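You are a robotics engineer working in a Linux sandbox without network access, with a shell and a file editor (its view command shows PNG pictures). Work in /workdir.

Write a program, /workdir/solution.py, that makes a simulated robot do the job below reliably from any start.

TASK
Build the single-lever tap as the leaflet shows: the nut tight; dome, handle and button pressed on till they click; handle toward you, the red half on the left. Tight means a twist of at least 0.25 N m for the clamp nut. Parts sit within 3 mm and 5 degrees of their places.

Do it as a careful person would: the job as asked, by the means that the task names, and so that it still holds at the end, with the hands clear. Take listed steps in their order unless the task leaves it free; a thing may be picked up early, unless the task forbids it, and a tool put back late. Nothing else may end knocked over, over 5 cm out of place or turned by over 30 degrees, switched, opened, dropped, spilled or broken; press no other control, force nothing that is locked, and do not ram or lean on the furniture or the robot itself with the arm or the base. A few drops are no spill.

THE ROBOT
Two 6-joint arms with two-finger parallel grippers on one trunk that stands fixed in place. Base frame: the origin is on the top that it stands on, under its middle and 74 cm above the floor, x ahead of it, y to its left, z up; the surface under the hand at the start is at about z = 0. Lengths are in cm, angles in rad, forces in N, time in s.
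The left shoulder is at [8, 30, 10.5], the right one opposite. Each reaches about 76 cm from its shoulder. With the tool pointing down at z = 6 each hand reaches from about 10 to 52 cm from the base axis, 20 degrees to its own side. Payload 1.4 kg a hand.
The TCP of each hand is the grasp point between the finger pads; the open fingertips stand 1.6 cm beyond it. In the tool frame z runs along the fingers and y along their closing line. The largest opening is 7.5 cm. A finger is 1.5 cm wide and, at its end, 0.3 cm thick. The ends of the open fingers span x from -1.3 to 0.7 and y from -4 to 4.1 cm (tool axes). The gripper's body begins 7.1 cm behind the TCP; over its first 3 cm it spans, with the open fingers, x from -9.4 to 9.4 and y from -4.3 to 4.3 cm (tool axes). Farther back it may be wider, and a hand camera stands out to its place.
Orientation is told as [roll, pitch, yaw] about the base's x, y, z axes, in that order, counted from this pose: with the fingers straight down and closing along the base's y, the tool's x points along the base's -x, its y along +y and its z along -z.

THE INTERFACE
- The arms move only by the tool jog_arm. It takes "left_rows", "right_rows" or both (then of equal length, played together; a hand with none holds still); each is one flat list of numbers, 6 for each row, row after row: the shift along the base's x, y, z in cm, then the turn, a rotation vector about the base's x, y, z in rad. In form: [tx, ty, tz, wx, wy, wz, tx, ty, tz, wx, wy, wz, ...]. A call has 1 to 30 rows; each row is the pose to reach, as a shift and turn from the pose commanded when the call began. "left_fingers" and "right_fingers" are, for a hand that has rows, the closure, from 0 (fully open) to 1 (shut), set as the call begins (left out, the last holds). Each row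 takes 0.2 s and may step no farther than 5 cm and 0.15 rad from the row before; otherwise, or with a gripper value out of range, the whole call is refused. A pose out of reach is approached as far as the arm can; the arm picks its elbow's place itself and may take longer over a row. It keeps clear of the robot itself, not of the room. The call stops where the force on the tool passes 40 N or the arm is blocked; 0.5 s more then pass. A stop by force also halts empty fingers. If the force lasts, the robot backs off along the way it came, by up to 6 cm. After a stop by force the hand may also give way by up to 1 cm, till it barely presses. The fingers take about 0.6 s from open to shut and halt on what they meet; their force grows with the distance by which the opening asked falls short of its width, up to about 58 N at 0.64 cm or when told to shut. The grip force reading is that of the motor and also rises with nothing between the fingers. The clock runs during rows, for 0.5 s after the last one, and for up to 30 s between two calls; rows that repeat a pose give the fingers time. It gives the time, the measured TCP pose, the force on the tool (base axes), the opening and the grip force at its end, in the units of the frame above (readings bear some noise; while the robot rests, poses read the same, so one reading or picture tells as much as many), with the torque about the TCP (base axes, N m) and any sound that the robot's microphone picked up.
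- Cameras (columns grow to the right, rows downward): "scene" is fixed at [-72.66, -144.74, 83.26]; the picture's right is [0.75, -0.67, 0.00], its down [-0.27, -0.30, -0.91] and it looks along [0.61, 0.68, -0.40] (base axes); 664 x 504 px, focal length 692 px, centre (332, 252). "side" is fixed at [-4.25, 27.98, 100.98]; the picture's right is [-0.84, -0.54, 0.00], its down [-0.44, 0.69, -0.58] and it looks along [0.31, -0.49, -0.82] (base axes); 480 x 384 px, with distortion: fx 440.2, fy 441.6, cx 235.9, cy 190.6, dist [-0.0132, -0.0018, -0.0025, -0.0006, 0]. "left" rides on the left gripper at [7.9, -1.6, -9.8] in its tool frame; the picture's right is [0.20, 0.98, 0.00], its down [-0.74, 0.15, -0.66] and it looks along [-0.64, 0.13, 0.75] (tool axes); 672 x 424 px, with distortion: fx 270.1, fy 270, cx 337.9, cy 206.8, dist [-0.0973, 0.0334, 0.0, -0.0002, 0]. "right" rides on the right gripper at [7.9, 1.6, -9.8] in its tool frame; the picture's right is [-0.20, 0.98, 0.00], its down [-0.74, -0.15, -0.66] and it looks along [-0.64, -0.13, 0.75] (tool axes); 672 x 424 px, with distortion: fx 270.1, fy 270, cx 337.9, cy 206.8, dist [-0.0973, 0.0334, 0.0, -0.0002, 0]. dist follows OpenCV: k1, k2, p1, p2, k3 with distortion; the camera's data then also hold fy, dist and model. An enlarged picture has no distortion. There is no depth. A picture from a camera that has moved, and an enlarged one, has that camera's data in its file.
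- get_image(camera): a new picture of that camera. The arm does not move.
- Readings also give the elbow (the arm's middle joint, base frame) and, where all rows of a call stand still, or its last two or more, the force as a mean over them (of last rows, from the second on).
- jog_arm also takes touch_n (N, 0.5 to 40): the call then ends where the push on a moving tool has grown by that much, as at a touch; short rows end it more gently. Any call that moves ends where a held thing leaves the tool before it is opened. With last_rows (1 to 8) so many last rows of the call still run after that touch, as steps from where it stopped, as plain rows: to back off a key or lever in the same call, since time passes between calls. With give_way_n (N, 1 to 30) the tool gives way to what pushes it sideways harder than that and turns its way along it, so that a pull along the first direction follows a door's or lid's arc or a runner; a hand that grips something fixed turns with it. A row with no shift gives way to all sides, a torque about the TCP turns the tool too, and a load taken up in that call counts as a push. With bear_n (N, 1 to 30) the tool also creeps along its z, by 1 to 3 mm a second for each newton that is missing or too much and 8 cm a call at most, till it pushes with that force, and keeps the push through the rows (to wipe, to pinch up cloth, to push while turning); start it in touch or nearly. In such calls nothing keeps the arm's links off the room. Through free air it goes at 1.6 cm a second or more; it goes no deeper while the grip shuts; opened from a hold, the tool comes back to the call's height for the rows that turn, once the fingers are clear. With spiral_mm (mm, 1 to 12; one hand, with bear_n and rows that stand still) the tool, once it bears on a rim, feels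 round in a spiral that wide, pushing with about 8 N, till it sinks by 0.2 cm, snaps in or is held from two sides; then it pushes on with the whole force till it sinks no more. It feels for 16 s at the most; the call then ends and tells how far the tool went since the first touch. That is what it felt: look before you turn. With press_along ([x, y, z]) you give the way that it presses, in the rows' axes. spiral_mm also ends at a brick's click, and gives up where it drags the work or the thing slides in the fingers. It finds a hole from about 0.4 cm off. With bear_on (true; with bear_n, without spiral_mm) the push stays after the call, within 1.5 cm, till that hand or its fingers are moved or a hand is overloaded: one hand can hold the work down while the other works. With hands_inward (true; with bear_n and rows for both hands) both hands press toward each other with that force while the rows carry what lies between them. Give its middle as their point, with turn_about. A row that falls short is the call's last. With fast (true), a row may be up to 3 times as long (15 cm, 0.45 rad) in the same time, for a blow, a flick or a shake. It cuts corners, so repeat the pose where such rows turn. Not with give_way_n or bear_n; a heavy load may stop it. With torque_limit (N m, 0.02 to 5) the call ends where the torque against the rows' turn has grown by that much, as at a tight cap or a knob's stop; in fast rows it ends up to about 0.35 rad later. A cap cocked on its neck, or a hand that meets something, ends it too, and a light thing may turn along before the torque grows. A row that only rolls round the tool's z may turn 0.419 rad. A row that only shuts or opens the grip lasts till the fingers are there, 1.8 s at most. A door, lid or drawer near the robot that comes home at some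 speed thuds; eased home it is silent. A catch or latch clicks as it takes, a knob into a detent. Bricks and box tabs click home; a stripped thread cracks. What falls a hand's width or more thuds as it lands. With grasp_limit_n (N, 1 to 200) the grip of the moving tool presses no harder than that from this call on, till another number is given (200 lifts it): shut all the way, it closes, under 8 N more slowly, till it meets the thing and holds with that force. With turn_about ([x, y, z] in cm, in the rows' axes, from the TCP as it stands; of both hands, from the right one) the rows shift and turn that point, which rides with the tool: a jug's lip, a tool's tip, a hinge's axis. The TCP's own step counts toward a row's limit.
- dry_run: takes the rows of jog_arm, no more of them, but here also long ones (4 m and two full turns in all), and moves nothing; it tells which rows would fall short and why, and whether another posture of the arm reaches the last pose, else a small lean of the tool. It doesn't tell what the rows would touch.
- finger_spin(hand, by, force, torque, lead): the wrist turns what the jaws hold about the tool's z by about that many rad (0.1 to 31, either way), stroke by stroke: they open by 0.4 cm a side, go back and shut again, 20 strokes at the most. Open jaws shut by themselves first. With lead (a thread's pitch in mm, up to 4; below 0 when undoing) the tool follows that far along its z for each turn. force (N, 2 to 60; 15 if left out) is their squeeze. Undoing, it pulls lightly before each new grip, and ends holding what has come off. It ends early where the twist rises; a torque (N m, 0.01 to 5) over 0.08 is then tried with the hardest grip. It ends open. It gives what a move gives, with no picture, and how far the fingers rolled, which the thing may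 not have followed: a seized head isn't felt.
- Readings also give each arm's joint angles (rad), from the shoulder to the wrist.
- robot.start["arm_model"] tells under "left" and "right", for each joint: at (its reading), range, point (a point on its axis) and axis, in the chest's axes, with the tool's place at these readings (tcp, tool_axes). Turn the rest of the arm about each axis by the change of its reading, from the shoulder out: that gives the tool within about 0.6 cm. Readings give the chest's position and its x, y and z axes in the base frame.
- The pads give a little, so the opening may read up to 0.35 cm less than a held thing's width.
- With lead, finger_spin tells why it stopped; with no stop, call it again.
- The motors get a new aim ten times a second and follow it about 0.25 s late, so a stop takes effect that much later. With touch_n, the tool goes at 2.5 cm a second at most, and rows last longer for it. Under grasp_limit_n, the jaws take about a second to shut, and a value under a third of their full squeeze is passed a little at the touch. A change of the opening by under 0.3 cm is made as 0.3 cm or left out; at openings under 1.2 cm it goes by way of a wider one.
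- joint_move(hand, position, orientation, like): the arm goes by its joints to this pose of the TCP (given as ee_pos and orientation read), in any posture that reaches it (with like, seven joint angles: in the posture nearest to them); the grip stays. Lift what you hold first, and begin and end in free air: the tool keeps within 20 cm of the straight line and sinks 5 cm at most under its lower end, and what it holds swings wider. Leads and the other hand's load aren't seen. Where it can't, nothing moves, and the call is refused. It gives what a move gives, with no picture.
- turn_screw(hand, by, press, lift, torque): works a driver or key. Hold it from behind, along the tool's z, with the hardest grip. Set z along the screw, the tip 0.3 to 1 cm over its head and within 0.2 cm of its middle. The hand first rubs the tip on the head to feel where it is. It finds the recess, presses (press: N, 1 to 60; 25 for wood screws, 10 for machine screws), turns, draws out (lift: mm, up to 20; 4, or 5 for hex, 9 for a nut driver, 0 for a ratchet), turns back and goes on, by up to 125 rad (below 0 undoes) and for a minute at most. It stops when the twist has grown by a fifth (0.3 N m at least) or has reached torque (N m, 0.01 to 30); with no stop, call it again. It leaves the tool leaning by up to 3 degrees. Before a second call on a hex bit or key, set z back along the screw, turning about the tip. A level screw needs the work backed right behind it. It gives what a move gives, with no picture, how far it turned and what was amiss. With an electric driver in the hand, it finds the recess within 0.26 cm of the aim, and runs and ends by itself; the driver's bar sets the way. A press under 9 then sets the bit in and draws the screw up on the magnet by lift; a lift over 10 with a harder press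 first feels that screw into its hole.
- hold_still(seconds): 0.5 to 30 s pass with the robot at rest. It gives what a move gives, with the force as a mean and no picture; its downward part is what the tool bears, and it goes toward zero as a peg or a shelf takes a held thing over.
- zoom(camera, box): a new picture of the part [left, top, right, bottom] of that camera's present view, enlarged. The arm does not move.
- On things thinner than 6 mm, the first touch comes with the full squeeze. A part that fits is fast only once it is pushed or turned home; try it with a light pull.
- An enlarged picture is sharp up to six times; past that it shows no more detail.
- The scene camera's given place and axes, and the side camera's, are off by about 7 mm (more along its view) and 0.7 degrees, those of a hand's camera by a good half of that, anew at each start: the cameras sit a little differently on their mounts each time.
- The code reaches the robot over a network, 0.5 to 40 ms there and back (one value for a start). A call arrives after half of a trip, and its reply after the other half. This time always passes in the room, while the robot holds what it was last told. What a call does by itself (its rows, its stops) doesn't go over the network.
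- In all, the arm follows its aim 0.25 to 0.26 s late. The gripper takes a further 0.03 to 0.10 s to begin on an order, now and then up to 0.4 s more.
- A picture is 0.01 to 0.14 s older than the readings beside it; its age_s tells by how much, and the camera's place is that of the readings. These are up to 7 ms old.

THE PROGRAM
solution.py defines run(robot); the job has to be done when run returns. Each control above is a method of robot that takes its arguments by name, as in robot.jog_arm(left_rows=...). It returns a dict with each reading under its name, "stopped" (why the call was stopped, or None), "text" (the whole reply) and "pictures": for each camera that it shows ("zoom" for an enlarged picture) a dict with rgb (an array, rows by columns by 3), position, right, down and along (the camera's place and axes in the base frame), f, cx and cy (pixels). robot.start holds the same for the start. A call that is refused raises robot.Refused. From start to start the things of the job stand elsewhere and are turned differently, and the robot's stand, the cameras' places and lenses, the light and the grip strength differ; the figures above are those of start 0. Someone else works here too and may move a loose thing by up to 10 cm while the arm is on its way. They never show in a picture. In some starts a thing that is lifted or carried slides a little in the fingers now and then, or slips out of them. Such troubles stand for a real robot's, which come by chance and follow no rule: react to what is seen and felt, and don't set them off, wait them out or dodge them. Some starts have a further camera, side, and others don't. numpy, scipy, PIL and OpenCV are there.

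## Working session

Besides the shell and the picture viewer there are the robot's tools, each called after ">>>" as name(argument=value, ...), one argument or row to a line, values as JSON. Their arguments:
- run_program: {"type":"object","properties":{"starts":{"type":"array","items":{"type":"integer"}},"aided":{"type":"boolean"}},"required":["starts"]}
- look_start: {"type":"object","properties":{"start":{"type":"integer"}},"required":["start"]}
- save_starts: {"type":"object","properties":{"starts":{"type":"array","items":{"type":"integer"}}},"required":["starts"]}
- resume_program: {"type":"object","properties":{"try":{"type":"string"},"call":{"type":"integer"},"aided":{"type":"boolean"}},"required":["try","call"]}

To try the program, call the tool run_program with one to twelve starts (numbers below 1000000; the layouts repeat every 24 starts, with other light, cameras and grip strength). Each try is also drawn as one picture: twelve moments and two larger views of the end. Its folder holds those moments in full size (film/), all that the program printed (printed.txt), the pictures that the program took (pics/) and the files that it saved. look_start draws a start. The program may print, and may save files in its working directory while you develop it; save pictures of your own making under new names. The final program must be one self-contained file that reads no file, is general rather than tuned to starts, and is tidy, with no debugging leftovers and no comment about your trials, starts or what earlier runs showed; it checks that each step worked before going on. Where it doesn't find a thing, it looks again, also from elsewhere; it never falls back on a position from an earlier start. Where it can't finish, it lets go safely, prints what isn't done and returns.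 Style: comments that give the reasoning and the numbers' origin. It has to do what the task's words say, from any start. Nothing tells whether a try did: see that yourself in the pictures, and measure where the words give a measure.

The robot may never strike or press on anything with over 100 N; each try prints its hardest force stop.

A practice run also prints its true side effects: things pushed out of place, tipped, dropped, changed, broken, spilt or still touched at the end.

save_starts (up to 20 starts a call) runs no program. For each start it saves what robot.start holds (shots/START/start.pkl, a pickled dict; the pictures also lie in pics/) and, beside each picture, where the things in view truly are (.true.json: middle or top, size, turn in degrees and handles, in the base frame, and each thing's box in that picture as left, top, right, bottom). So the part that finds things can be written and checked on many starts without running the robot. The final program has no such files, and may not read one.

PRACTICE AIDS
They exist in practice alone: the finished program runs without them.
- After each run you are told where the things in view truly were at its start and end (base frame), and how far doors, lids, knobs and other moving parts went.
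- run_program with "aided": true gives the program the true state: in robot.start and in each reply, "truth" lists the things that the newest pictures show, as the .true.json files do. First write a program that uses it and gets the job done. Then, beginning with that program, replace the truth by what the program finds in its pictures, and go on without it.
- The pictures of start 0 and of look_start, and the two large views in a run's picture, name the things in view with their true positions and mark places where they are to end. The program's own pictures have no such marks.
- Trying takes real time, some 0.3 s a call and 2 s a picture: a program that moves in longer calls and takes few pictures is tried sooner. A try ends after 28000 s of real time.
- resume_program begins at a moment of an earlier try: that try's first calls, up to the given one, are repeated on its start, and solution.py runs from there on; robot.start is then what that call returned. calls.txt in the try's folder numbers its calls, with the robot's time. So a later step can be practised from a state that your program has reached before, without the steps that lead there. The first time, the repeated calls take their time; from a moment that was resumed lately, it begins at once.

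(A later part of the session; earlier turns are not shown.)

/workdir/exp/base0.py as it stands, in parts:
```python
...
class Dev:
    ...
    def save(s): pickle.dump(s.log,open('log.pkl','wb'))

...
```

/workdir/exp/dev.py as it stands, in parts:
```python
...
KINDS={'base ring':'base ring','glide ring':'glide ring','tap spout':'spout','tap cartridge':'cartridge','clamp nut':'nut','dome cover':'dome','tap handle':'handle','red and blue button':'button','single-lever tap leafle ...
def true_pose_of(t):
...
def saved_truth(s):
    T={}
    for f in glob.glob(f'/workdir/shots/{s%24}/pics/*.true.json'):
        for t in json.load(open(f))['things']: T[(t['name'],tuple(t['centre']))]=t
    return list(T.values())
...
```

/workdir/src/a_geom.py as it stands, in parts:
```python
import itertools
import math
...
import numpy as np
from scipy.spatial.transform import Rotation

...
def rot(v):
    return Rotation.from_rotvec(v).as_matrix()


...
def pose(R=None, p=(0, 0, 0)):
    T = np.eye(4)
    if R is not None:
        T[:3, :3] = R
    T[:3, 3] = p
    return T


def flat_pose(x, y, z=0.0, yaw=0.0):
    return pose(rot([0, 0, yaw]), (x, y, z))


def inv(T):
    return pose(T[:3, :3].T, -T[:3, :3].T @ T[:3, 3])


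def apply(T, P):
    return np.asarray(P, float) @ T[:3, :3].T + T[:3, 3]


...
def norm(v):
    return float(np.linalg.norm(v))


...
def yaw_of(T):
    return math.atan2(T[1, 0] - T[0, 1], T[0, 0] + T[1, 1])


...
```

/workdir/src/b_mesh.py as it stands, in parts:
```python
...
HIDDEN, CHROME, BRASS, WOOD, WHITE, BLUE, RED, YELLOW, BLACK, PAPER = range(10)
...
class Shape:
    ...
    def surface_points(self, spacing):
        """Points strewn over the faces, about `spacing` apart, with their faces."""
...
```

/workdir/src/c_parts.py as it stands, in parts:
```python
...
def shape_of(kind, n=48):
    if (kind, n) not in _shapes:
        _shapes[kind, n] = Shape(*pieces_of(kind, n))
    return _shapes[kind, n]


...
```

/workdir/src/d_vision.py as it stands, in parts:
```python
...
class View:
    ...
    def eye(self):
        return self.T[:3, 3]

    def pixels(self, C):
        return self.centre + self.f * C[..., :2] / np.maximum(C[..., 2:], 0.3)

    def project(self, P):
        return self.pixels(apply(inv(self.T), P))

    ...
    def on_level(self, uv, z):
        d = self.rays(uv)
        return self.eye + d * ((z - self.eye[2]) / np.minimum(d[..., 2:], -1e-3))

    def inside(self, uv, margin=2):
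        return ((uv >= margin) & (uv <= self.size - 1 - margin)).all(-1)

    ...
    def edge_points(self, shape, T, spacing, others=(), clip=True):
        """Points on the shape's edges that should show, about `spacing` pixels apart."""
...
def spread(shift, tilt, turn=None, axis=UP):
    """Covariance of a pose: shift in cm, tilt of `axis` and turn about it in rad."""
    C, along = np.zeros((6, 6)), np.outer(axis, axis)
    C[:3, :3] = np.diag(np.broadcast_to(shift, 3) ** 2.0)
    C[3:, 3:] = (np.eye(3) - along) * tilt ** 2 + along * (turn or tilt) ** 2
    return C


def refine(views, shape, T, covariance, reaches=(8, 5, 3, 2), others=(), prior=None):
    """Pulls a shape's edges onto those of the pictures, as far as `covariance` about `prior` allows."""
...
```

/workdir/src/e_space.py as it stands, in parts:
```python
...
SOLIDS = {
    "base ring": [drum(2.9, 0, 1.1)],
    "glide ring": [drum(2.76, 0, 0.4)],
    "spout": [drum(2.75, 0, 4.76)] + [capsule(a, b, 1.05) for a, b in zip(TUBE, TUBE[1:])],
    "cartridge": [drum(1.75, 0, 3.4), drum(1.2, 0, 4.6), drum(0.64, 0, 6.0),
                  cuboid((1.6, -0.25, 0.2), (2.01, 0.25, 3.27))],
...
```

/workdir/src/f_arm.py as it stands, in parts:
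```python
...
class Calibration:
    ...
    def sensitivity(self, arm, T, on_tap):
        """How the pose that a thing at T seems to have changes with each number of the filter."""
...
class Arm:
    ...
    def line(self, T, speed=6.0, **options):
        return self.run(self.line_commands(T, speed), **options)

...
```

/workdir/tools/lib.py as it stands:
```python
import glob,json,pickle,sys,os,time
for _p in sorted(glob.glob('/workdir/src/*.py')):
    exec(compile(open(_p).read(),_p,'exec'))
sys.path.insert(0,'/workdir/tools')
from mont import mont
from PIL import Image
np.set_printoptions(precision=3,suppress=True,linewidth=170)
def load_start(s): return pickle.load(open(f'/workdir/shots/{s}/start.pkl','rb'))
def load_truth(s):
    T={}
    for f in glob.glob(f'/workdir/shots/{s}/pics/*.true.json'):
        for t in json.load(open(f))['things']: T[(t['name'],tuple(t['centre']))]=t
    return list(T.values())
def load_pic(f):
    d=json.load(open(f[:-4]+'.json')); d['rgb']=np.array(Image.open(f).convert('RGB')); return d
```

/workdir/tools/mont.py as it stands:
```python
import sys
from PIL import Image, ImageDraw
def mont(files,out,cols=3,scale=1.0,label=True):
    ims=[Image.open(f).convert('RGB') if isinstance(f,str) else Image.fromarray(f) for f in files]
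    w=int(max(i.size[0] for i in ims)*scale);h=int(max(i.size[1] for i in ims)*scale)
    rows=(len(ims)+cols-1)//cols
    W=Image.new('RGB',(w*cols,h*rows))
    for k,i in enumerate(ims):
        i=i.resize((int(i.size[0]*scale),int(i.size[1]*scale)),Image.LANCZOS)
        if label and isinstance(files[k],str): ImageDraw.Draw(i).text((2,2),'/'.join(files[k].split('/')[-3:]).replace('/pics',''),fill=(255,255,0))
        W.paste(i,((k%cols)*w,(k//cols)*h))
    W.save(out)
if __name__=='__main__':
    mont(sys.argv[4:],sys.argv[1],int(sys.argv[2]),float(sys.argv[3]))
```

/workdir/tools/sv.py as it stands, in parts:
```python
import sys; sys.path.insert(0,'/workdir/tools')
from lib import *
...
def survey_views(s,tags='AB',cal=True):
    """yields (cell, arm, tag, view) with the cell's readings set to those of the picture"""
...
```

View /tmp/m.png

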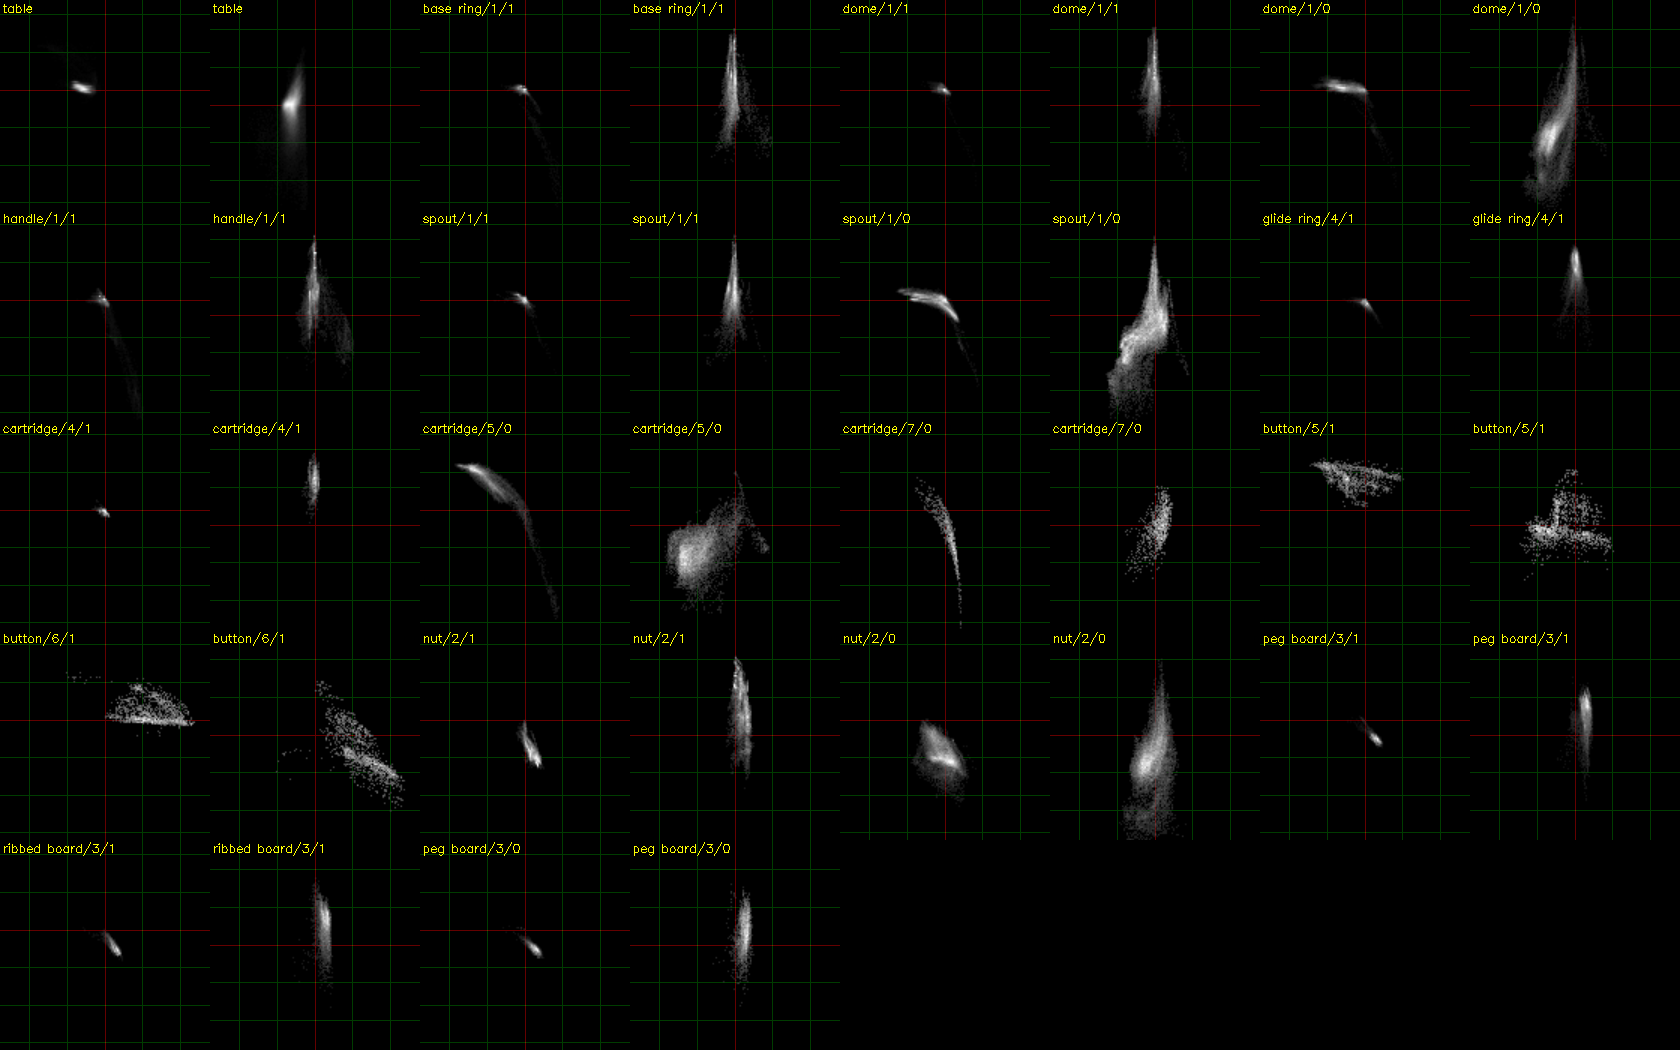

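```bash
cd /workdir && cat > src/i_find.py <<'EOF'
# -------------------------------------------------------------- finding things
TABLE = PAPER + 1
# How each kind comes to rest, apart from its turn about the upright. The spout sits on its peg,
# stands on its hub and its nose, or lies on either side.
RESTS = {kind: [np.eye(4)] for kind in SOLIDS}
RESTS["glide ring"] = [pose(p=(0, 0, 1.6)), np.eye(4)]
RESTS["spout"] = [pose(p=(0, 0, 1.2)), pose(rot([0, 0.35, 0]), (0, 0, 0.94))] + [
    pose(rot([side * math.pi / 2, 0, 0]) @ rot([0, 0, -0.1 * side]), (0, 0, 2.75)) for side in (1, -1)]
ROUND = ("base ring", "glide ring", "nut", "dome")
# Things that look the same after half a turn.
TWOFOLD = ("tap", "ribbed board")


def ramp(x, none, full):
    return np.clip((x - none) / (full - none), 0, 1)


def colour_maps(view):
    """For each material how much each pixel looks like it, 0 to 1.

    The measures are log(red/green) and log(blue/green); the limits lie between the clusters that
    the materials form in them. The teal table serves as the reference for cast and brightness.
    """
    red, green, blue = np.log(view.smooth + 8).transpose(2, 0, 1)
    u, v = red - green, blue - green
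    teal = (u < -0.2) & (np.abs(v - 0.04) < 0.15)
    cast, level = (np.median(v[teal]) - 0.04, np.median(green[teal])) if teal.sum() > 500 else (0, 4.7)
    u, v, light = u + cast, v - cast, green - level
    yellow = -v - 1.7 * u
    maps = {TABLE: ramp(u, -0.07, -0.15) * ramp(np.abs(v - 0.04), 0.2, 0.12),
            BLUE: ramp(v, 0.18, 0.3), RED: ramp(u + np.minimum(v, 0), 0.15, 0.3),
            BRASS: ramp(yellow, 0.06, 0.18) * ramp(v, -0.12, -0.22),
            WOOD: ramp(v, -0.07, -0.15) * ramp(u, 0, 0.05) * ramp(yellow, 0.25, 0.12)}
    maps[PAPER] = 1 - maps[TABLE]
    coloured = np.maximum.reduce([maps[m] for m in (BLUE, RED, BRASS, WOOD)])
    maps[CHROME] = maps[PAPER] * (1 - 0.8 * coloured)
    maps[WHITE] = maps[PAPER] * (1 - coloured) * ramp(light, 0.1, 0.45)
    maps[YELLOW] = np.maximum(maps[BRASS], maps[WOOD])
    return maps


def silhouette(view, bodies, grow=0):
    mask = np.zeros(view.rgb.shape[:2], np.uint8)
    for shape, T in bodies:
        corners = apply(inv(view.T) @ T, shape.vertices)[shape.quads]
        for quad in np.round(view.pixels(corners[corners[..., 2].min(1) > 0.5])).astype(np.int32):
            cv2.fillConvexPoly(mask, quad, 1)
    return cv2.dilate(mask, np.ones((2 * grow + 1,) * 2)) > 0


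_templates = {}


def template(kind, rest):
    """Points (x, y, z), their materials and weights: plus on the thing, minus in a band round it.

    Any point of the surface lies within the outline from every side, so one template serves all
    views. Of chrome only the top counts, for its sides mirror the table.
    """
    if (kind, rest) not in _templates:
        shape, T = shape_of(kind, 24), RESTS[kind][rest]
        P, face = shape.surface_points(math.sqrt(shape.areas.sum() / 3000))
        P, material, up = apply(T, P), shape.material[face], shape.normals[face] @ T[2, :3]
        band = 0.7 + 0.06 * shape.radius
        x, y = (np.arange(P[:, k].min() - 2 * band, P[:, k].max() + 2 * band, band / 2) for k in (0, 1))
        around = np.stack(np.meshgrid(x, y), -1).reshape(-1, 2)
        outline = P[P[:, 2] < 4] if kind == "leaflet" else P
        away, nearest = cKDTree(outline[:, :2]).query(around)
        near = np.abs(away - band) < band / 3
        around, nearest = around[near], nearest[near]
        shown = (up > np.where(material == CHROME, 0.5, -0.5)) & (material != BLACK)
        if kind == "leaflet":
            shown &= P[:, 2] < 12
            around, nearest = (a[(around[:, 0] > 0) | (np.abs(around[:, 1]) > 21.5)] for a in (around, nearest))
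        groups = [m for m in np.unique(material[shown])]
        main = material[shown][P[shown, 2].argmin()] if kind != "button" else RED
        rows = []
        for m in groups:
            own = P[shown & (material == m)]
            own = own[np.linspace(0, len(own) - 1, 48 // len(groups)).astype(int)]
            rows += [(*p, m, 0.5 / len(groups) / len(own)) for p in own]
        order = np.linspace(0, len(around) - 1, 32).astype(int)
        for k in order:
            column = cKDTree(outline[:, :2]).query_ball_point(outline[nearest[k], :2], band / 2)
            height = 0 if kind == "leaflet" else outline[column, 2].max()
            rows.append((*around[k], height, main, -0.5 / len(order)))
        _templates[kind, rest] = np.array(rows)
    return _templates[kind, rest]


class Sight:
    """What one picture says about the table's top: evidence for each material, from -1 to 1.

    Pixels that the robot hides, or that a known thing explains, say 0.
    """
    RANGE = 85.0

    def __init__(self, view):
        self.view, maps = view, colour_maps(view)
        free = ~silhouette(view, view.blockers, 3)
        self.evidence = {m: ((2 * p - 1) * free).astype(np.float32) for m, p in maps.items()}
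        # Teal things in the room are small beside the table.
        teal = cv2.morphologyEx(((maps[TABLE] > 0.5) & free).astype(np.uint8), cv2.MORPH_OPEN, np.ones((5, 5)))
        _, labels, stats, _ = cv2.connectedComponentsWithStats(teal)
        areas = np.r_[0, stats[1:, cv2.CC_STAT_AREA]]
        v, u = np.nonzero((areas > max(0.1 * areas.max(), 500))[labels][::3, ::3])
        self.table_pixels = 3.0 * np.stack([u, v], 1)

    def table_points(self):
        P = self.view.on_level(self.table_pixels, 0)
        return P[np.linalg.norm(P - self.view.eye, axis=1) < self.RANGE, :2]

    def explain(self, kind, T):
        """Takes a found thing out of the evidence for its own materials."""
        shape = shape_of(kind, 24)
        mask, own = silhouette(self.view, [(shape, T)], 2), set(shape.material)
        for m in self.evidence:
            if m in own or PAPER in own or m in (CHROME, WHITE) and own & {CHROME, WHITE} or m == PAPER:
                self.evidence[m][mask] = 0
        self.view.blockers.append((shape, T))

    def agreement(self, kind, rest, T):
        rows = template(kind, rest)
        uv = np.round(self.view.project(apply(T @ inv(RESTS[kind][rest]), rows[:, :3]))).astype(int)
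        seen = self.view.inside(uv, 0)
        return sum(w * self.evidence[m][v, u] for (u, v), (m, w) in zip(uv[seen].tolist(), rows[seen, 3:].tolist()))

    def candidates(self, kind, count, near=None, reach=None):
        """The likeliest (vote, rest, pose) of a kind on the table, or within `reach` of `near`."""
        view, shape, points = self.view, shape_of(kind, 24), self.table_points()
        if len(points) < 50:
            return []
        step = 0.3 if shape.radius < 2 else 0.5 if shape.radius < 8 else 0.7 if shape.radius < 20 else 1.5
        hull = cv2.convexHull(points.astype(np.float32))[:, 0]
        lo, hi = hull.min(0) - 4, hull.max(0) + 4
        if near is not None:
            lo, hi = np.maximum(lo, near[:2] - reach), np.minimum(hi, near[:2] + reach)
        if (hi - lo).min() < 2 * step:
            return []
        nx, ny = ((hi - lo) / step).astype(int)
        pad = int(2.2 * shape.radius / step) + 8
        allowed = cv2.fillConvexPoly(np.zeros((ny, nx), np.uint8), np.round((hull - lo) / step).astype(np.int32), 1)
        allowed = cv2.dilate(allowed, np.ones((int(8 / step),) * 2))
        K = np.array([[view.f, 0, view.centre[0]], [0, view.f, view.centre[1]], [0, 0, 1]])
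        A, levels = inv(view.T), {}

        def from_above(m, z):
            """The evidence as it would lie on the level z."""
            if (m, z) not in levels:
                H = K @ np.c_[A[:3, :2] * step, apply(A, np.append(lo - pad * step, z))]
                levels[m, z] = cv2.warpPerspective(self.evidence[m], H, (nx + 2 * pad, ny + 2 * pad),
                                                   flags=cv2.INTER_LINEAR | cv2.WARP_INVERSE_MAP)
            return levels[m, z]

        turns = 1 if kind in ROUND else 12 if shape.radius < 5 else 48
        yaws = np.arange(turns // (1 + (kind in TWOFOLD))) * 2 * math.pi / turns
        tries = list(itertools.product(range(len(RESTS[kind])), yaws))
        best, which = np.zeros((ny, nx), np.float32), np.zeros((ny, nx), int)
        for k, (rest, yaw) in enumerate(tries):
            rows, vote = template(kind, rest), np.zeros((ny, nx), np.float32)
            cells = np.round(rows[:, :3] @ rot([0, 0, yaw]).T / step).astype(int)
            for (i, j, h), (m, w) in zip(cells.tolist(), rows[:, 3:].tolist()):
                vote += np.float32(w) * from_above(m, h * step)[pad + j:pad + j + ny, pad + i:pad + i + nx]
            which[vote > best] = k
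            best = np.maximum(best, vote)
        best, found = best * allowed, []
        for _ in range(count):
            j, i = np.unravel_index(best.argmax(), best.shape)
            if best[j, i] < 0.15:
                break
            rest, yaw = tries[which[j, i]]
            found.append((float(best[j, i]), rest, flat_pose(*(lo + step * np.array([i, j])), 0, yaw) @ RESTS[kind][rest]))
            cv2.circle(best, (int(i), int(j)), int(max(2.5, 0.25 * shape.radius) / step), 0, -1)
        return found
EOF
sed -i 's/^from scipy.spatial.transform import Rotation/from scipy.spatial import cKDTree\nfrom scipy.spatial.transform import Rotation/' src/a_geom.py
cat > /tmp/t1.py <<'EOF'
import sys; sys.path.insert(0,'/workdir/tools')
from sv import *
s,idx=int(sys.argv[1]),int(sys.argv[2])
for i,(cell,arm,tag,v) in enumerate(survey_views(s)):
    if i!=idx: continue
    t=time.time(); S=Sight(v); print(time.time()-t)
    ims=[v.rgb]+[np.repeat(((S.evidence[m]+1)*127).astype(np.uint8)[...,None],3,2) for m in (TABLE,CHROME,WHITE,WOOD,BRASS,BLUE,RED)]
    im=v.rgb.copy()
    for k in SOLIDS:
        t=time.time(); c=S.candidates(k,3); print(k,'%.2fs'%(time.time()-t),[(round(a,2),r,T[:2,3].round(1).tolist(),round(math.degrees(yaw_of(T)))) for a,r,T in c])
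        if c:
            for u,w in v.edge_points(shape_of(k,24),c[0][2],2)['uv']: im[int(w+.5),int(u+.5)]=(255,0,255)
    ims=[i[::-1,::-1] for i in ims+[im]]
    Image.fromarray(np.vstack([np.hstack(ims[i:i+3]) for i in (0,3,6)])).save('/tmp/m.png')
for t in saved_truth(s): T=true_pose_of(t); print(t['name'],T[:2,3],round(math.degrees(yaw_of(T))))
EOF
python /tmp/t1.py 2 0
```

```text
0.013512134552001953
base ring 0.02s [(0.74, 0, [47.6, 42.3], 0), (0.7, 0, [51.6, 50.3], 0), (0.69, 0, [21.6, 15.8], 0)]
glide ring 0.04s [(0.81, 1, [48.6, 42.8], 0), (0.78, 0, [46.1, 41.8], 0), (0.71, 1, [52.6, 50.8], 0)]
spout 0.18s [(0.7, 1, [62.6, 31.7], 30), (0.7, 1, [59.1, 29.6], 30), (0.67, 1, [75.9, 39.4], -150)]
cartridge 0.04s [(0.65, 0, [45.1, -7.2], -120), (0.65, 0, [40.6, -11.7], 30), (0.64, 0, [45.1, -1.7], 90)]
nut 0.02s [(0.56, 0, [37.1, 7.3], 0), (0.47, 0, [47.6, 16.3], 0), (0.36, 0, [41.1, 17.3], 0)]
dome 0.02s [(0.75, 0, [20.6, 16.8], 0), (0.67, 0, [48.1, 47.8], 0), (0.65, 0, [44.1, 40.8], 0)]
handle 0.07s [(0.71, 0, [81.1, 41.8], -150), (0.63, 0, [77.1, 39.3], -150), (0.61, 0, [70.6, 34.8], 38)]
button 0.06s [(0.65, 0, [22.3, -0.6], -90), (0.5, 0, [27.1, -11.4], -60), (0.5, 0, [29.2, -9.9], 90)]
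tap 0.04s [(0.69, 0, [33.2, 19.1], 150), (0.58, 0, [35.3, 18.4], 150), (0.52, 0, [31.1, 19.8], 158)]
peg board 0.05s [(0.71, 0, [55.6, 26.1], 52), (0.71, 0, [65.4, 38.7], -128), (0.64, 0, [54.9, 30.3], 38)]
ribbed board 0.04s [(0.68, 0, [64.0, 36.6], 52), (0.65, 0, [34.6, 20.5], 45), (0.62, 0, [32.5, 16.3], 135)]
leaflet 0.02s [(0.77, 0, [84.1, 43.8], -158), (0.75, 0, [33.1, 0.3], -165), (0.7, 0, [81.1, 49.8], 45)]
base ring [25.  32.8] 105
glide ring [50.7 51.9] -115
tap spout [60.296 30.011] 55
glide ring [46.8 43.8] -115
tap cartridge [30.  -9.3] -48
clamp nut [38.3  8. ] -168
dome cover [21.2 16.6] -61
tap handle [50.624 18.817] 96
red and blue button [24.  -0.9] -112
ribbed board [48.7 47.8] -115
peg board [60.085 29.666] 55
single-lever tap leaflet [49.619  7.858] 133
```

View /tmp/m.png

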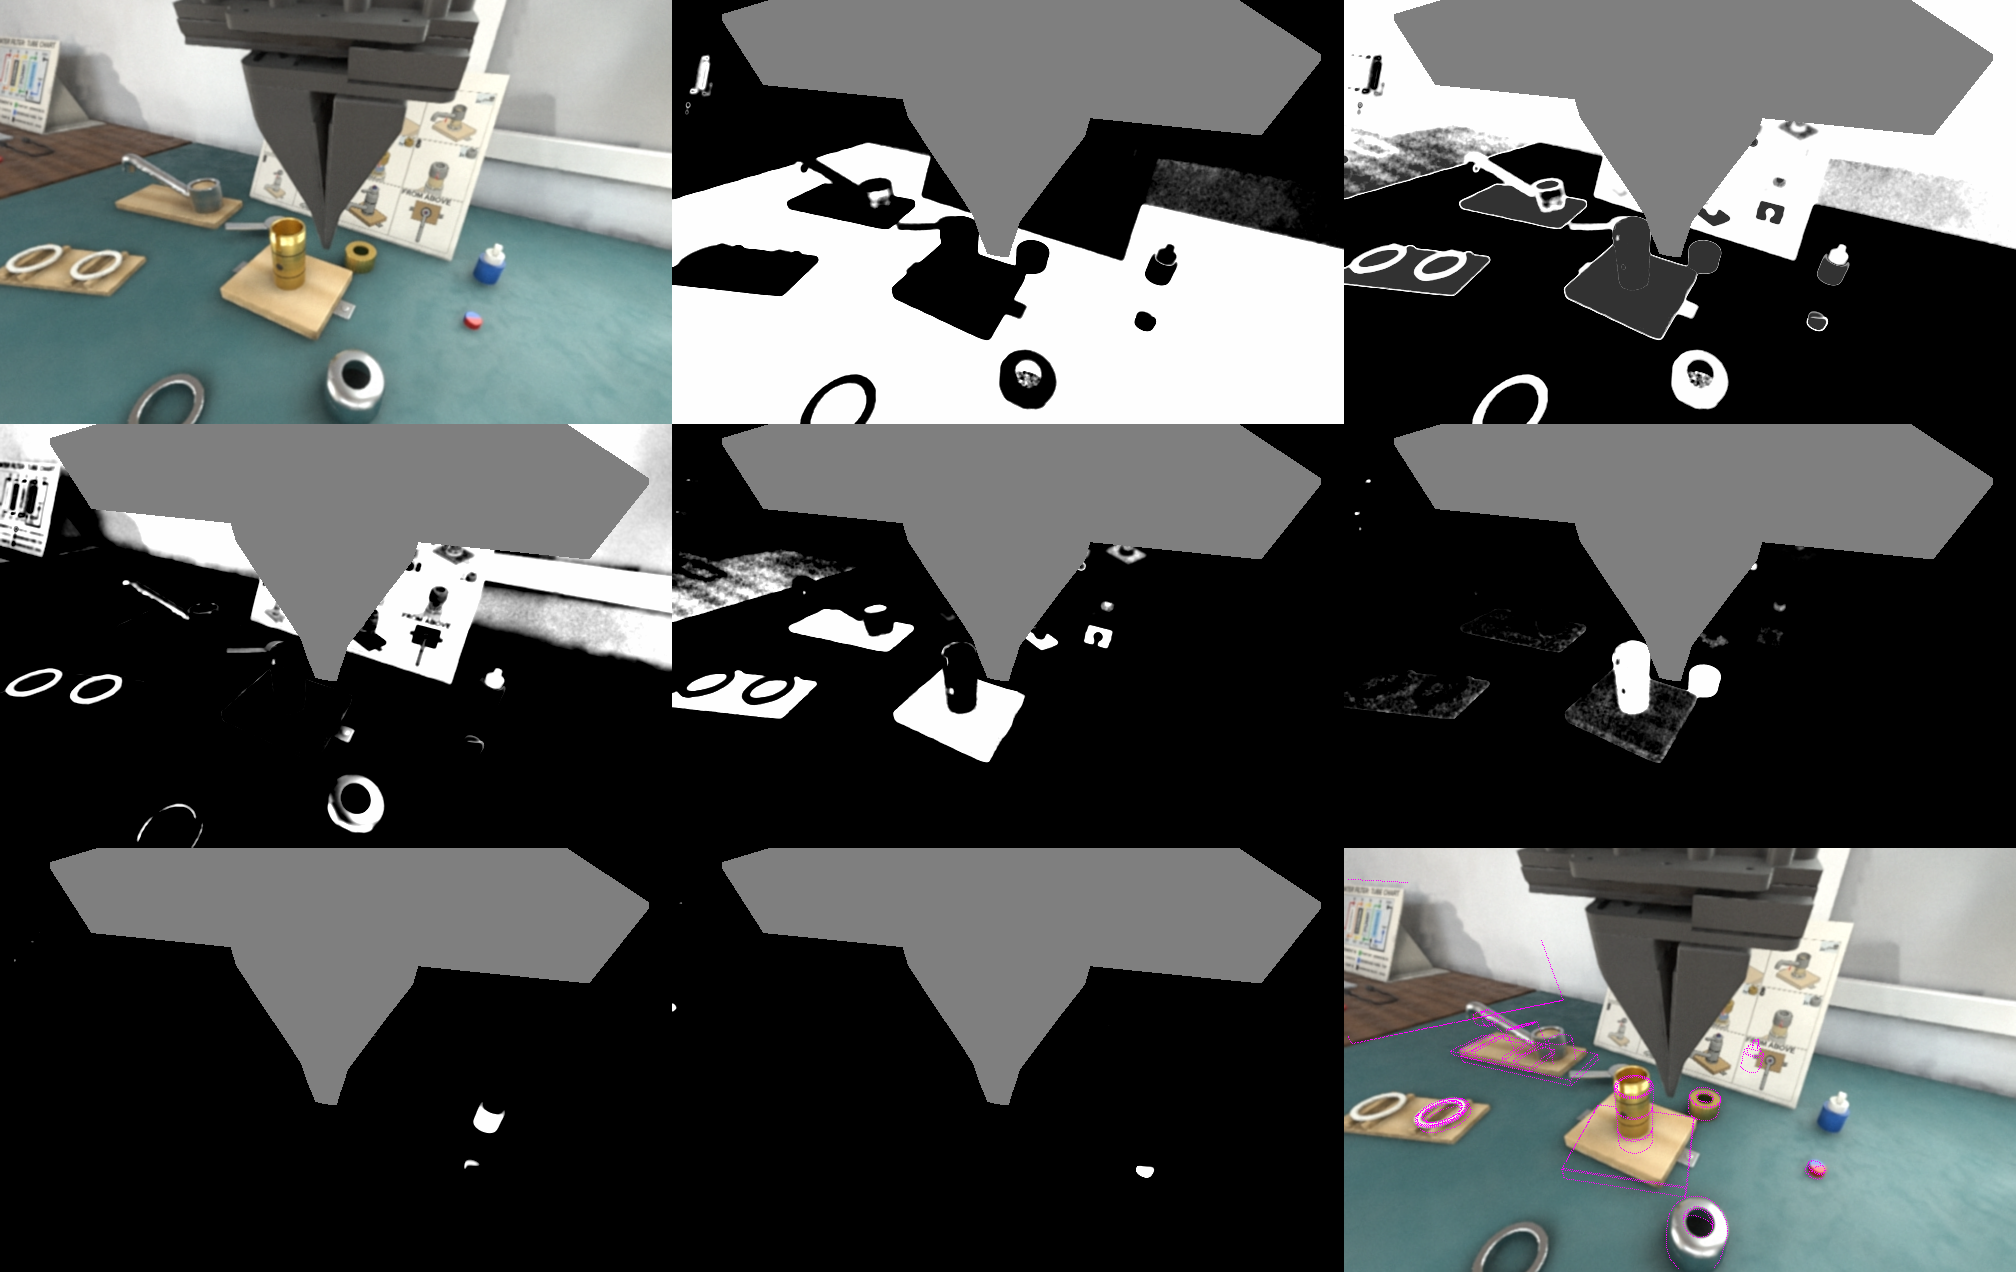

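```bash
cd /workdir && python - <<'EOF'
s=open('src/i_find.py').read()
a=s.index('_templates = {}'); b=s.index('class Sight:')
s=s[:a]+'''_templates = {}


def template(kind, rest):
    """Groups (material, sign, points): the thing's own materials, then a band round it that lacks them.

    A point of the surface lies within the outline from every side, so one template serves all
    views. Of chrome only the top counts, for its sides mirror the table. A point of the band has
    two heights: the thing may hide its foot or its top, but never both.
    """
    if (kind, rest) not in _templates:
        shape, T = shape_of(kind, 24), RESTS[kind][rest]
        P, face = shape.surface_points(math.sqrt(shape.areas.sum() / 3000))
        P, material, up = apply(T, P), shape.material[face], shape.normals[face] @ T[2, :3]
        shown = (up > np.where(material == CHROME, 0.5, -0.5)) & ~np.isin(material, (BLACK, YELLOW))
        shown &= P[:, 2] < 12

        def some(points, count):
            return points[np.linspace(0, len(points) - 1, count).astype(int)]
        own = [(m, P[shown & (material == m)]) for m in np.unique(material[shown])]
        groups = [(m, 1, some(points, 40 // len(own))[:, None]) for m, points in own]
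        if kind == "leaflet":
            # Only the table beside and behind its corners tells it from the foot of a wall.
            bands = [[(x, y, 0) for x in (1.5, 3) for y in range(-20, 21, 5)],
                     [(x, y, 0) for x in (-1, -3, -5) for y in (-28, -24, 24, 28)]]
            groups += [(PAPER, -1, np.array(band, float)[:, None]) for band in bands]
        else:
            band, tree = 0.6 + 0.06 * shape.radius, cKDTree(P[:, :2])
            x, y = (np.arange(P[:, k].min() - 2 * band, P[:, k].max() + 2 * band, band / 3) for k in (0, 1))
            around = np.stack(np.meshgrid(x, y), -1).reshape(-1, 2)
            around = some(around[np.abs(tree.query(around)[0] - band) < band / 4], 32)
            heights = [P[column, 2] for column in tree.query_ball_point(around, 2 * band)]
            pairs = np.array([[(*p, z.min()), (*p, z.max())] for p, z in zip(around, heights)])
            groups.append((min(own, key=lambda pair: pair[1][:, 2].mean())[0], -1, pairs))
        _templates[kind, rest] = groups
    return _templates[kind, rest]


def vote(groups, evidence_at):
    """How well a template is borne out, 0 to 1: the geometric mean over its groups."""
    product = 1.0
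    for material, sign, points in groups:
        total = sum(functools.reduce(np.minimum, [evidence_at(material, p) for p in pair]) for pair in points)
        product = product * (0.5 + total * (0.5 * sign / len(points)))
    return np.maximum(product, 0) ** (1 / len(groups))


'''+s[b:]
a=s.index('    def agreement'); b=s.index('    def candidates')
s=s[:a]+'''    def agreement(self, kind, rest, T):
        T = T @ inv(RESTS[kind][rest])

        def evidence_at(material, point):
            uv = self.view.project(apply(T, point))
            return self.evidence[material][round(uv[1]), round(uv[0])] if self.view.inside(uv, 0) else 0.0
        return float(vote(template(kind, rest), evidence_at))

'''+s[b:]
a=s.index('        def from_above'); b=s.index('        turns = 1')
s=s[:a]+'''        def from_above(material, cell):
            """For each place on the grid the evidence at a point that lies `cell` steps off it."""
            i, j, h = cell
            if (material, h) not in levels:
                H = K @ np.c_[A[:3, :2] * step, apply(A, np.append(lo - pad * step, h * step))]
                levels[material, h] = cv2.warpPerspective(self.evidence[material], H, (nx + 2 * pad, ny + 2 * pad),
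                                                          flags=cv2.INTER_LINEAR | cv2.WARP_INVERSE_MAP)
            return levels[material, h][pad + j:pad + j + ny, pad + i:pad + i + nx]

'''+s[b:]
a=s.index('            rows, vote ='); b=s.index('        best, found =')
s=s[:a]+'''            votes = vote([(m, sign, np.round(points @ rot([0, 0, yaw]).T / step).astype(int).tolist())
                          for m, sign, points in template(kind, rest)], from_above)
            which[votes > best] = k
            best = np.maximum(best, votes)
'''+s[b:]
s=s.replace('if best[j, i] < 0.15','if best[j, i] < 0.55')
open('src/i_find.py','w').write(s)
EOF
sed -i 's/^import itertools/import functools\nimport itertools/' src/a_geom.py; python /tmp/t1.py 2 0
```

```text
0.011807680130004883
base ring 0.01s [(0.88, 0, [51.6, 50.3], 0), (0.85, 0, [47.6, 42.3], 0), (0.85, 0, [21.6, 15.8], 0)]
glide ring 0.01s [(0.91, 0, [46.1, 41.8], 0), (0.87, 0, [50.1, 49.3], 0), (0.86, 1, [48.6, 42.8], 0)]
spout 0.14s [(0.97, 0, [87.8, 37.3], -158), (0.95, 0, [23.4, -39.7], 98), (0.94, 0, [25.5, -37.6], 98)]
cartridge 0.03s [(0.87, 0, [27.6, -8.7], -30), (0.61, 0, [40.6, 11.3], 30), (0.6, 0, [26.6, -6.2], 120)]
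nut 0.01s [(0.86, 0, [37.1, 7.3], 0), (0.7, 0, [37.6, 18.3], 0), (0.66, 0, [34.6, 8.3], 0)]
dome 0.01s [(0.89, 0, [23.1, -42.2], 0), (0.89, 0, [25.6, -39.7], 0), (0.87, 0, [28.1, -37.2], 0)]
handle 0.06s [(0.92, 0, [81.1, 41.3], -150), (0.9, 0, [71.6, 35.3], 38), (0.89, 0, [78.6, 39.3], -158)]
button 0.05s [(0.7, 0, [22.3, -0.6], -60), (0.59, 0, [40.6, 10.8], -30), (0.56, 0, [16.6, -39.9], 180)]
tap 0.03s [(0.84, 0, [34.6, 19.8], 150), (0.79, 0, [36.7, 19.1], 135), (0.76, 0, [32.5, 19.1], 158)]
peg board 0.04s [(0.88, 0, [54.2, 31.7], 30), (0.84, 0, [57.0, 32.4], 30), (0.84, 0, [65.4, 38.7], -128)]
ribbed board 0.02s [(0.93, 0, [64.7, 35.9], 52), (0.9, 0, [33.9, 19.8], 52), (0.89, 0, [32.5, 16.3], 142)]
leaflet 0.02s [(0.92, 0, [33.1, -1.2], -165), (0.91, 0, [31.6, 6.3], -172), (0.85, 0, [78.1, 46.8], -143)]
base ring [25.  32.8] 105
glide ring [50.7 51.9] -115
tap spout [60.296 30.011] 55
glide ring [46.8 43.8] -115
tap cartridge [30.  -9.3] -48
clamp nut [38.3  8. ] -168
dome cover [21.2 16.6] -61
tap handle [50.624 18.817] 96
red and blue button [24.  -0.9] -112
ribbed board [48.7 47.8] -115
peg board [60.085 29.666] 55
single-lever tap leaflet [49.619  7.858] 133
```

```bash
cd /workdir && python - <<'EOF'
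s=open('src/i_find.py').read()
s=s.replace('''    maps[PAPER] = 1 - maps[TABLE]
''','')
s=s.replace('''    maps[CHROME] = maps[PAPER] * (1 - 0.8 * coloured)
    maps[WHITE] = maps[PAPER] * (1 - coloured) * ramp(light, 0.1, 0.45)
''','''    maps[CHROME] = (1 - maps[TABLE]) * (1 - 0.8 * coloured)
    maps[WHITE] = (1 - maps[TABLE]) * (1 - coloured) * ramp(light, 0.1, 0.45)
    maps[PAPER] = (1 - maps[TABLE]) * (1 - 0.5 * coloured) * ramp(light, -0.5, 0.1)
''')
s=s.replace("groups += [(PAPER, -1, np.array(band, float)[:, None]) for band in bands]","groups += [(TABLE, 1, np.array(band, float)[:, None]) for band in bands]")
s=s.replace('''        self.table_pixels = 3.0 * np.stack([u, v], 1)
''','''        self.table_pixels = 3 * np.stack([u, v], 1).astype(np.int32)
        # Beyond the table's outline the walls look like chrome and the floor like wood.
        over = np.zeros(free.shape, np.uint8)
        if len(u):
            cv2.fillConvexPoly(over, cv2.convexHull(self.table_pixels), 1)
        for m in (CHROME, WHITE, WOOD, RED):
            self.evidence[m] = np.where(over, self.evidence[m], np.minimum(self.evidence[m], 0))
''')
open('src/i_find.py','w').write(s)
EOF
cat > /tmp/t2.py <<'EOF'
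import sys; sys.path.insert(0,'/workdir/tools')
from sv import *
ORDER=["tap","leaflet","peg board","ribbed board","glide ring","spout","nut","cartridge","button","dome","handle","base ring"]
def centre(k,T): return apply(T,(7.6,0,4.5)) if k=='spout' else apply(T,(7,0,0)) if k=='peg board' else T[:3,3]
out=[]
for s in map(int,sys.argv[1].split(',')):
    truth=[(KINDS[t['name']],true_pose_of(t)) for t in saved_truth(s)]
    for i,(cell,arm,tag,v) in enumerate(survey_views(s)):
        t0=time.time(); S=Sight(v); line=[]; im=v.rgb.copy()
        for k in ORDER:
            sh=shape_of(k,24); res=[]
            for vt,rest,T in S.candidates(k,4):
                J=cell.calibration.sensitivity(arm,T,False); C=J@cell.calibration.P@J.T+spread((1,1,.02 if k!='spout' else .5),.003 if k!='spout' else .08,.12)
                f=refine([v],sh,T,C,(10,7,5,3,2))
                a=S.agreement(k,rest,f.T)
                d=min([norm((centre(k,f.T)-centre(k,Tt))[:2]) for kk,Tt in truth if kk==k] or [0])
                res.append((f.score*a*min(f.count/40,1),f.score,a,vt,f.count,d,f,rest))
            res.sort(key=lambda r:-r[0]); n=0
            for r in res:
                ok=r[0]>.42 and n<1+(k=='glide ring') and S.agreement(k,r[7],r[6].T)>.6
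                out.append((s,i,k,n==0 or k=='glide ring',*r[:6]))
                if ok:
                    n+=1; line.append('%s %.2f/%.2f%s'%(k[:5],r[1],r[2],'' if r[5]<5 else '!%d'%r[5]))
                    e=v.edge_points(sh,r[6].T,2)
                    for u,w in e['uv']: im[int(w+.5),int(u+.5)]=(255,0,255)
                    S.explain(k,r[6].T)
        print(s,i,arm.name[0],tag,'%.1fs'%(time.time()-t0),', '.join(line),flush=True)
        cv2.imwrite(f'/tmp/d_{s}_{i}.png',im[::-1,::-1,::-1])
pickle.dump(out,open('/tmp/q.pkl','wb'))
EOF
python /tmp/t2.py 2,4
```

```text
2 0 l A 1.5s tap 0.88/0.88, peg b 0.73/0.79, ribbe 0.55/0.79, glide 0.79/0.96, glide 0.76/0.93, spout 0.79/0.77, nut 0.90/0.86, cartr 0.84/0.81, butto 0.83/0.60, dome 0.59/0.91, handl 0.81/0.77, base  0.82/0.91!31
2 1 l A 1.3s tap 0.87/0.86, leafl 0.90/0.78, ribbe 0.63/0.86, glide 0.90/0.92, glide 0.81/0.95, nut 0.79/0.86, handl 0.88/0.89, base  0.82/0.88
2 2 l A 1.2s peg b 0.75/0.84, ribbe 0.62/0.88, glide 0.84/0.94, glide 0.83/0.95, spout 0.63/0.85, handl 0.68/0.91!39, base  0.80/0.63!44
2 3 l A 1.0s ribbe 0.68/0.78, glide 0.77/0.95, glide 0.80/0.91, base  0.91/0.67!24
2 4 l B 1.0s 
2 5 l B 1.1s ribbe 0.62/0.90, glide 0.78/0.97, glide 0.80/0.94, base  0.78/0.72
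2 6 l B 1.2s tap 0.87/0.90, peg b 0.84/0.71, handl 0.83/0.95, base  0.88/0.95
2 7 l B 1.5s tap 0.84/0.74, ribbe 0.66/0.83, glide 0.82/0.96, glide 0.82/0.91, nut 0.80/0.87, cartr 0.85/0.84, butto 0.83/0.79, dome 0.61/0.95, handl 0.51/0.85!13, base  0.82/0.95
2 8 l B 1.6s tap 0.89/0.84, leafl 0.69/0.70, glide 0.81/0.62, glide 0.62/0.72!37, cartr 0.86/0.81, butto 0.95/0.75, base  0.81/0.93
2 9 r A 1.2s leafl 0.83/0.76, peg b 0.74/0.63!33, nut 0.89/0.66, cartr 0.78/0.80
2 10 r A 1.4s tap 0.85/0.82, leafl 0.56/0.75, peg b 0.74/0.66!24, ribbe 0.61/0.78!15, glide 0.85/0.86!26, glide 0.68/0.77!35, spout 0.67/0.85!8, nut 0.70/0.92, cartr 0.67/0.86, butto 0.87/0.99, handl 0.65/0.93!7, base  0.60/0.73!10
2 11 r A 1.3s glide 0.79/0.63!27, spout 0.47/0.96!63, nut 0.72/0.71!7, cartr 0.62/0.91!5, butto 0.94/0.73!5, dome 0.64/0.78!22, handl 0.57/0.80, base  0.71/0.63!5
2 12 r B 1.2s nut 0.67/0.80!8, cartr 0.70/0.91!5, butto 0.94/0.98!5
2 13 r B 1.3s glide 0.66/0.74!33, glide 0.64/0.70!30, butto 0.88/0.98
2 14 r B 1.3s tap 0.86/0.61, nut 0.85/0.92, cartr 0.74/0.83, butto 0.82/0.96, handl 0.79/0.70
4 0 l A 1.6s tap 0.92/0.85, leafl 1.00/0.86, peg b 0.93/0.96, glide 0.83/0.69!53, glide 0.73/0.79, spout 0.66/0.89, nut 0.88/0.83, cartr 0.70/0.73, butto 0.94/0.93, dome 0.86/0.74, handl 0.91/0.69, base  0.72/0.71
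4 1 l A 1.5s tap 0.87/0.83, leafl 0.94/0.74, ribbe 0.75/0.93, glide 0.83/0.89, glide 0.83/0.87, spout 0.60/0.85, cartr 0.78/0.83, butto 0.92/0.94, handl 0.92/0.88, base  0.80/0.67
4 2 l A 1.4s peg b 0.90/0.95, ribbe 0.79/0.85, glide 0.82/0.91, glide 0.82/0.78, spout 0.70/0.89, cartr 0.66/0.75, base  0.72/0.72
4 3 l A 1.2s ribbe 0.61/0.94, glide 0.83/0.89, glide 0.81/0.91, dome 0.56/0.79!50
4 4 l B 1.2s 
4 5 l B 1.3s ribbe 0.78/0.91, glide 0.81/0.94, glide 0.82/0.89, spout 0.65/0.86, base  0.87/0.63!22
4 6 l B 1.4s tap 0.89/0.88, peg b 0.59/0.75, spout 0.53/0.83, cartr 0.72/0.88, butto 0.91/0.92, handl 0.70/0.81!7, base  0.79/0.68
4 7 l B 1.5s tap 0.84/0.72, ribbe 0.78/0.92, glide 0.78/0.89, glide 0.75/0.90, nut 0.88/0.78, butto 0.94/0.93, dome 0.82/0.90, handl 0.91/0.87
4 8 l B 1.5s tap 0.90/0.81, peg b 0.65/0.78, glide 0.83/0.66!53, nut 0.89/0.91, butto 0.88/0.64, handl 0.52/0.83!19
4 9 r A 1.1s handl 0.68/0.78
4 10 r A 1.4s tap 0.73/0.84, leafl 0.75/0.72!5, spout 0.64/0.86!13, nut 0.65/0.91, cartr 0.71/0.88!10, butto 0.99/0.99, dome 0.82/0.98, handl 0.68/0.92!6
4 11 r A 1.3s nut 0.65/0.90!5, dome 0.76/0.82, handl 0.58/0.74!8
4 12 r B 1.3s butto 0.96/0.99, dome 0.82/0.91, handl 0.70/0.98
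4 13 r B 1.4s glide 0.84/0.62!48, nut 0.75/0.92
4 14 r B 1.3s butto 0.93/0.98, dome 0.73/0.99, handl 0.87/0.80
```

```bash
cd /workdir && python tools/mont.py /tmp/m.png 3 1 /tmp/d_2_0.png /tmp/d_2_2.png /tmp/d_2_3.png /tmp/d_2_10.png /tmp/d_2_11.png /tmp/d_2_13.png /tmp/d_4_0.png /tmp/d_4_10.png /tmp/d_4_8.png
```

```text
(no output)
```

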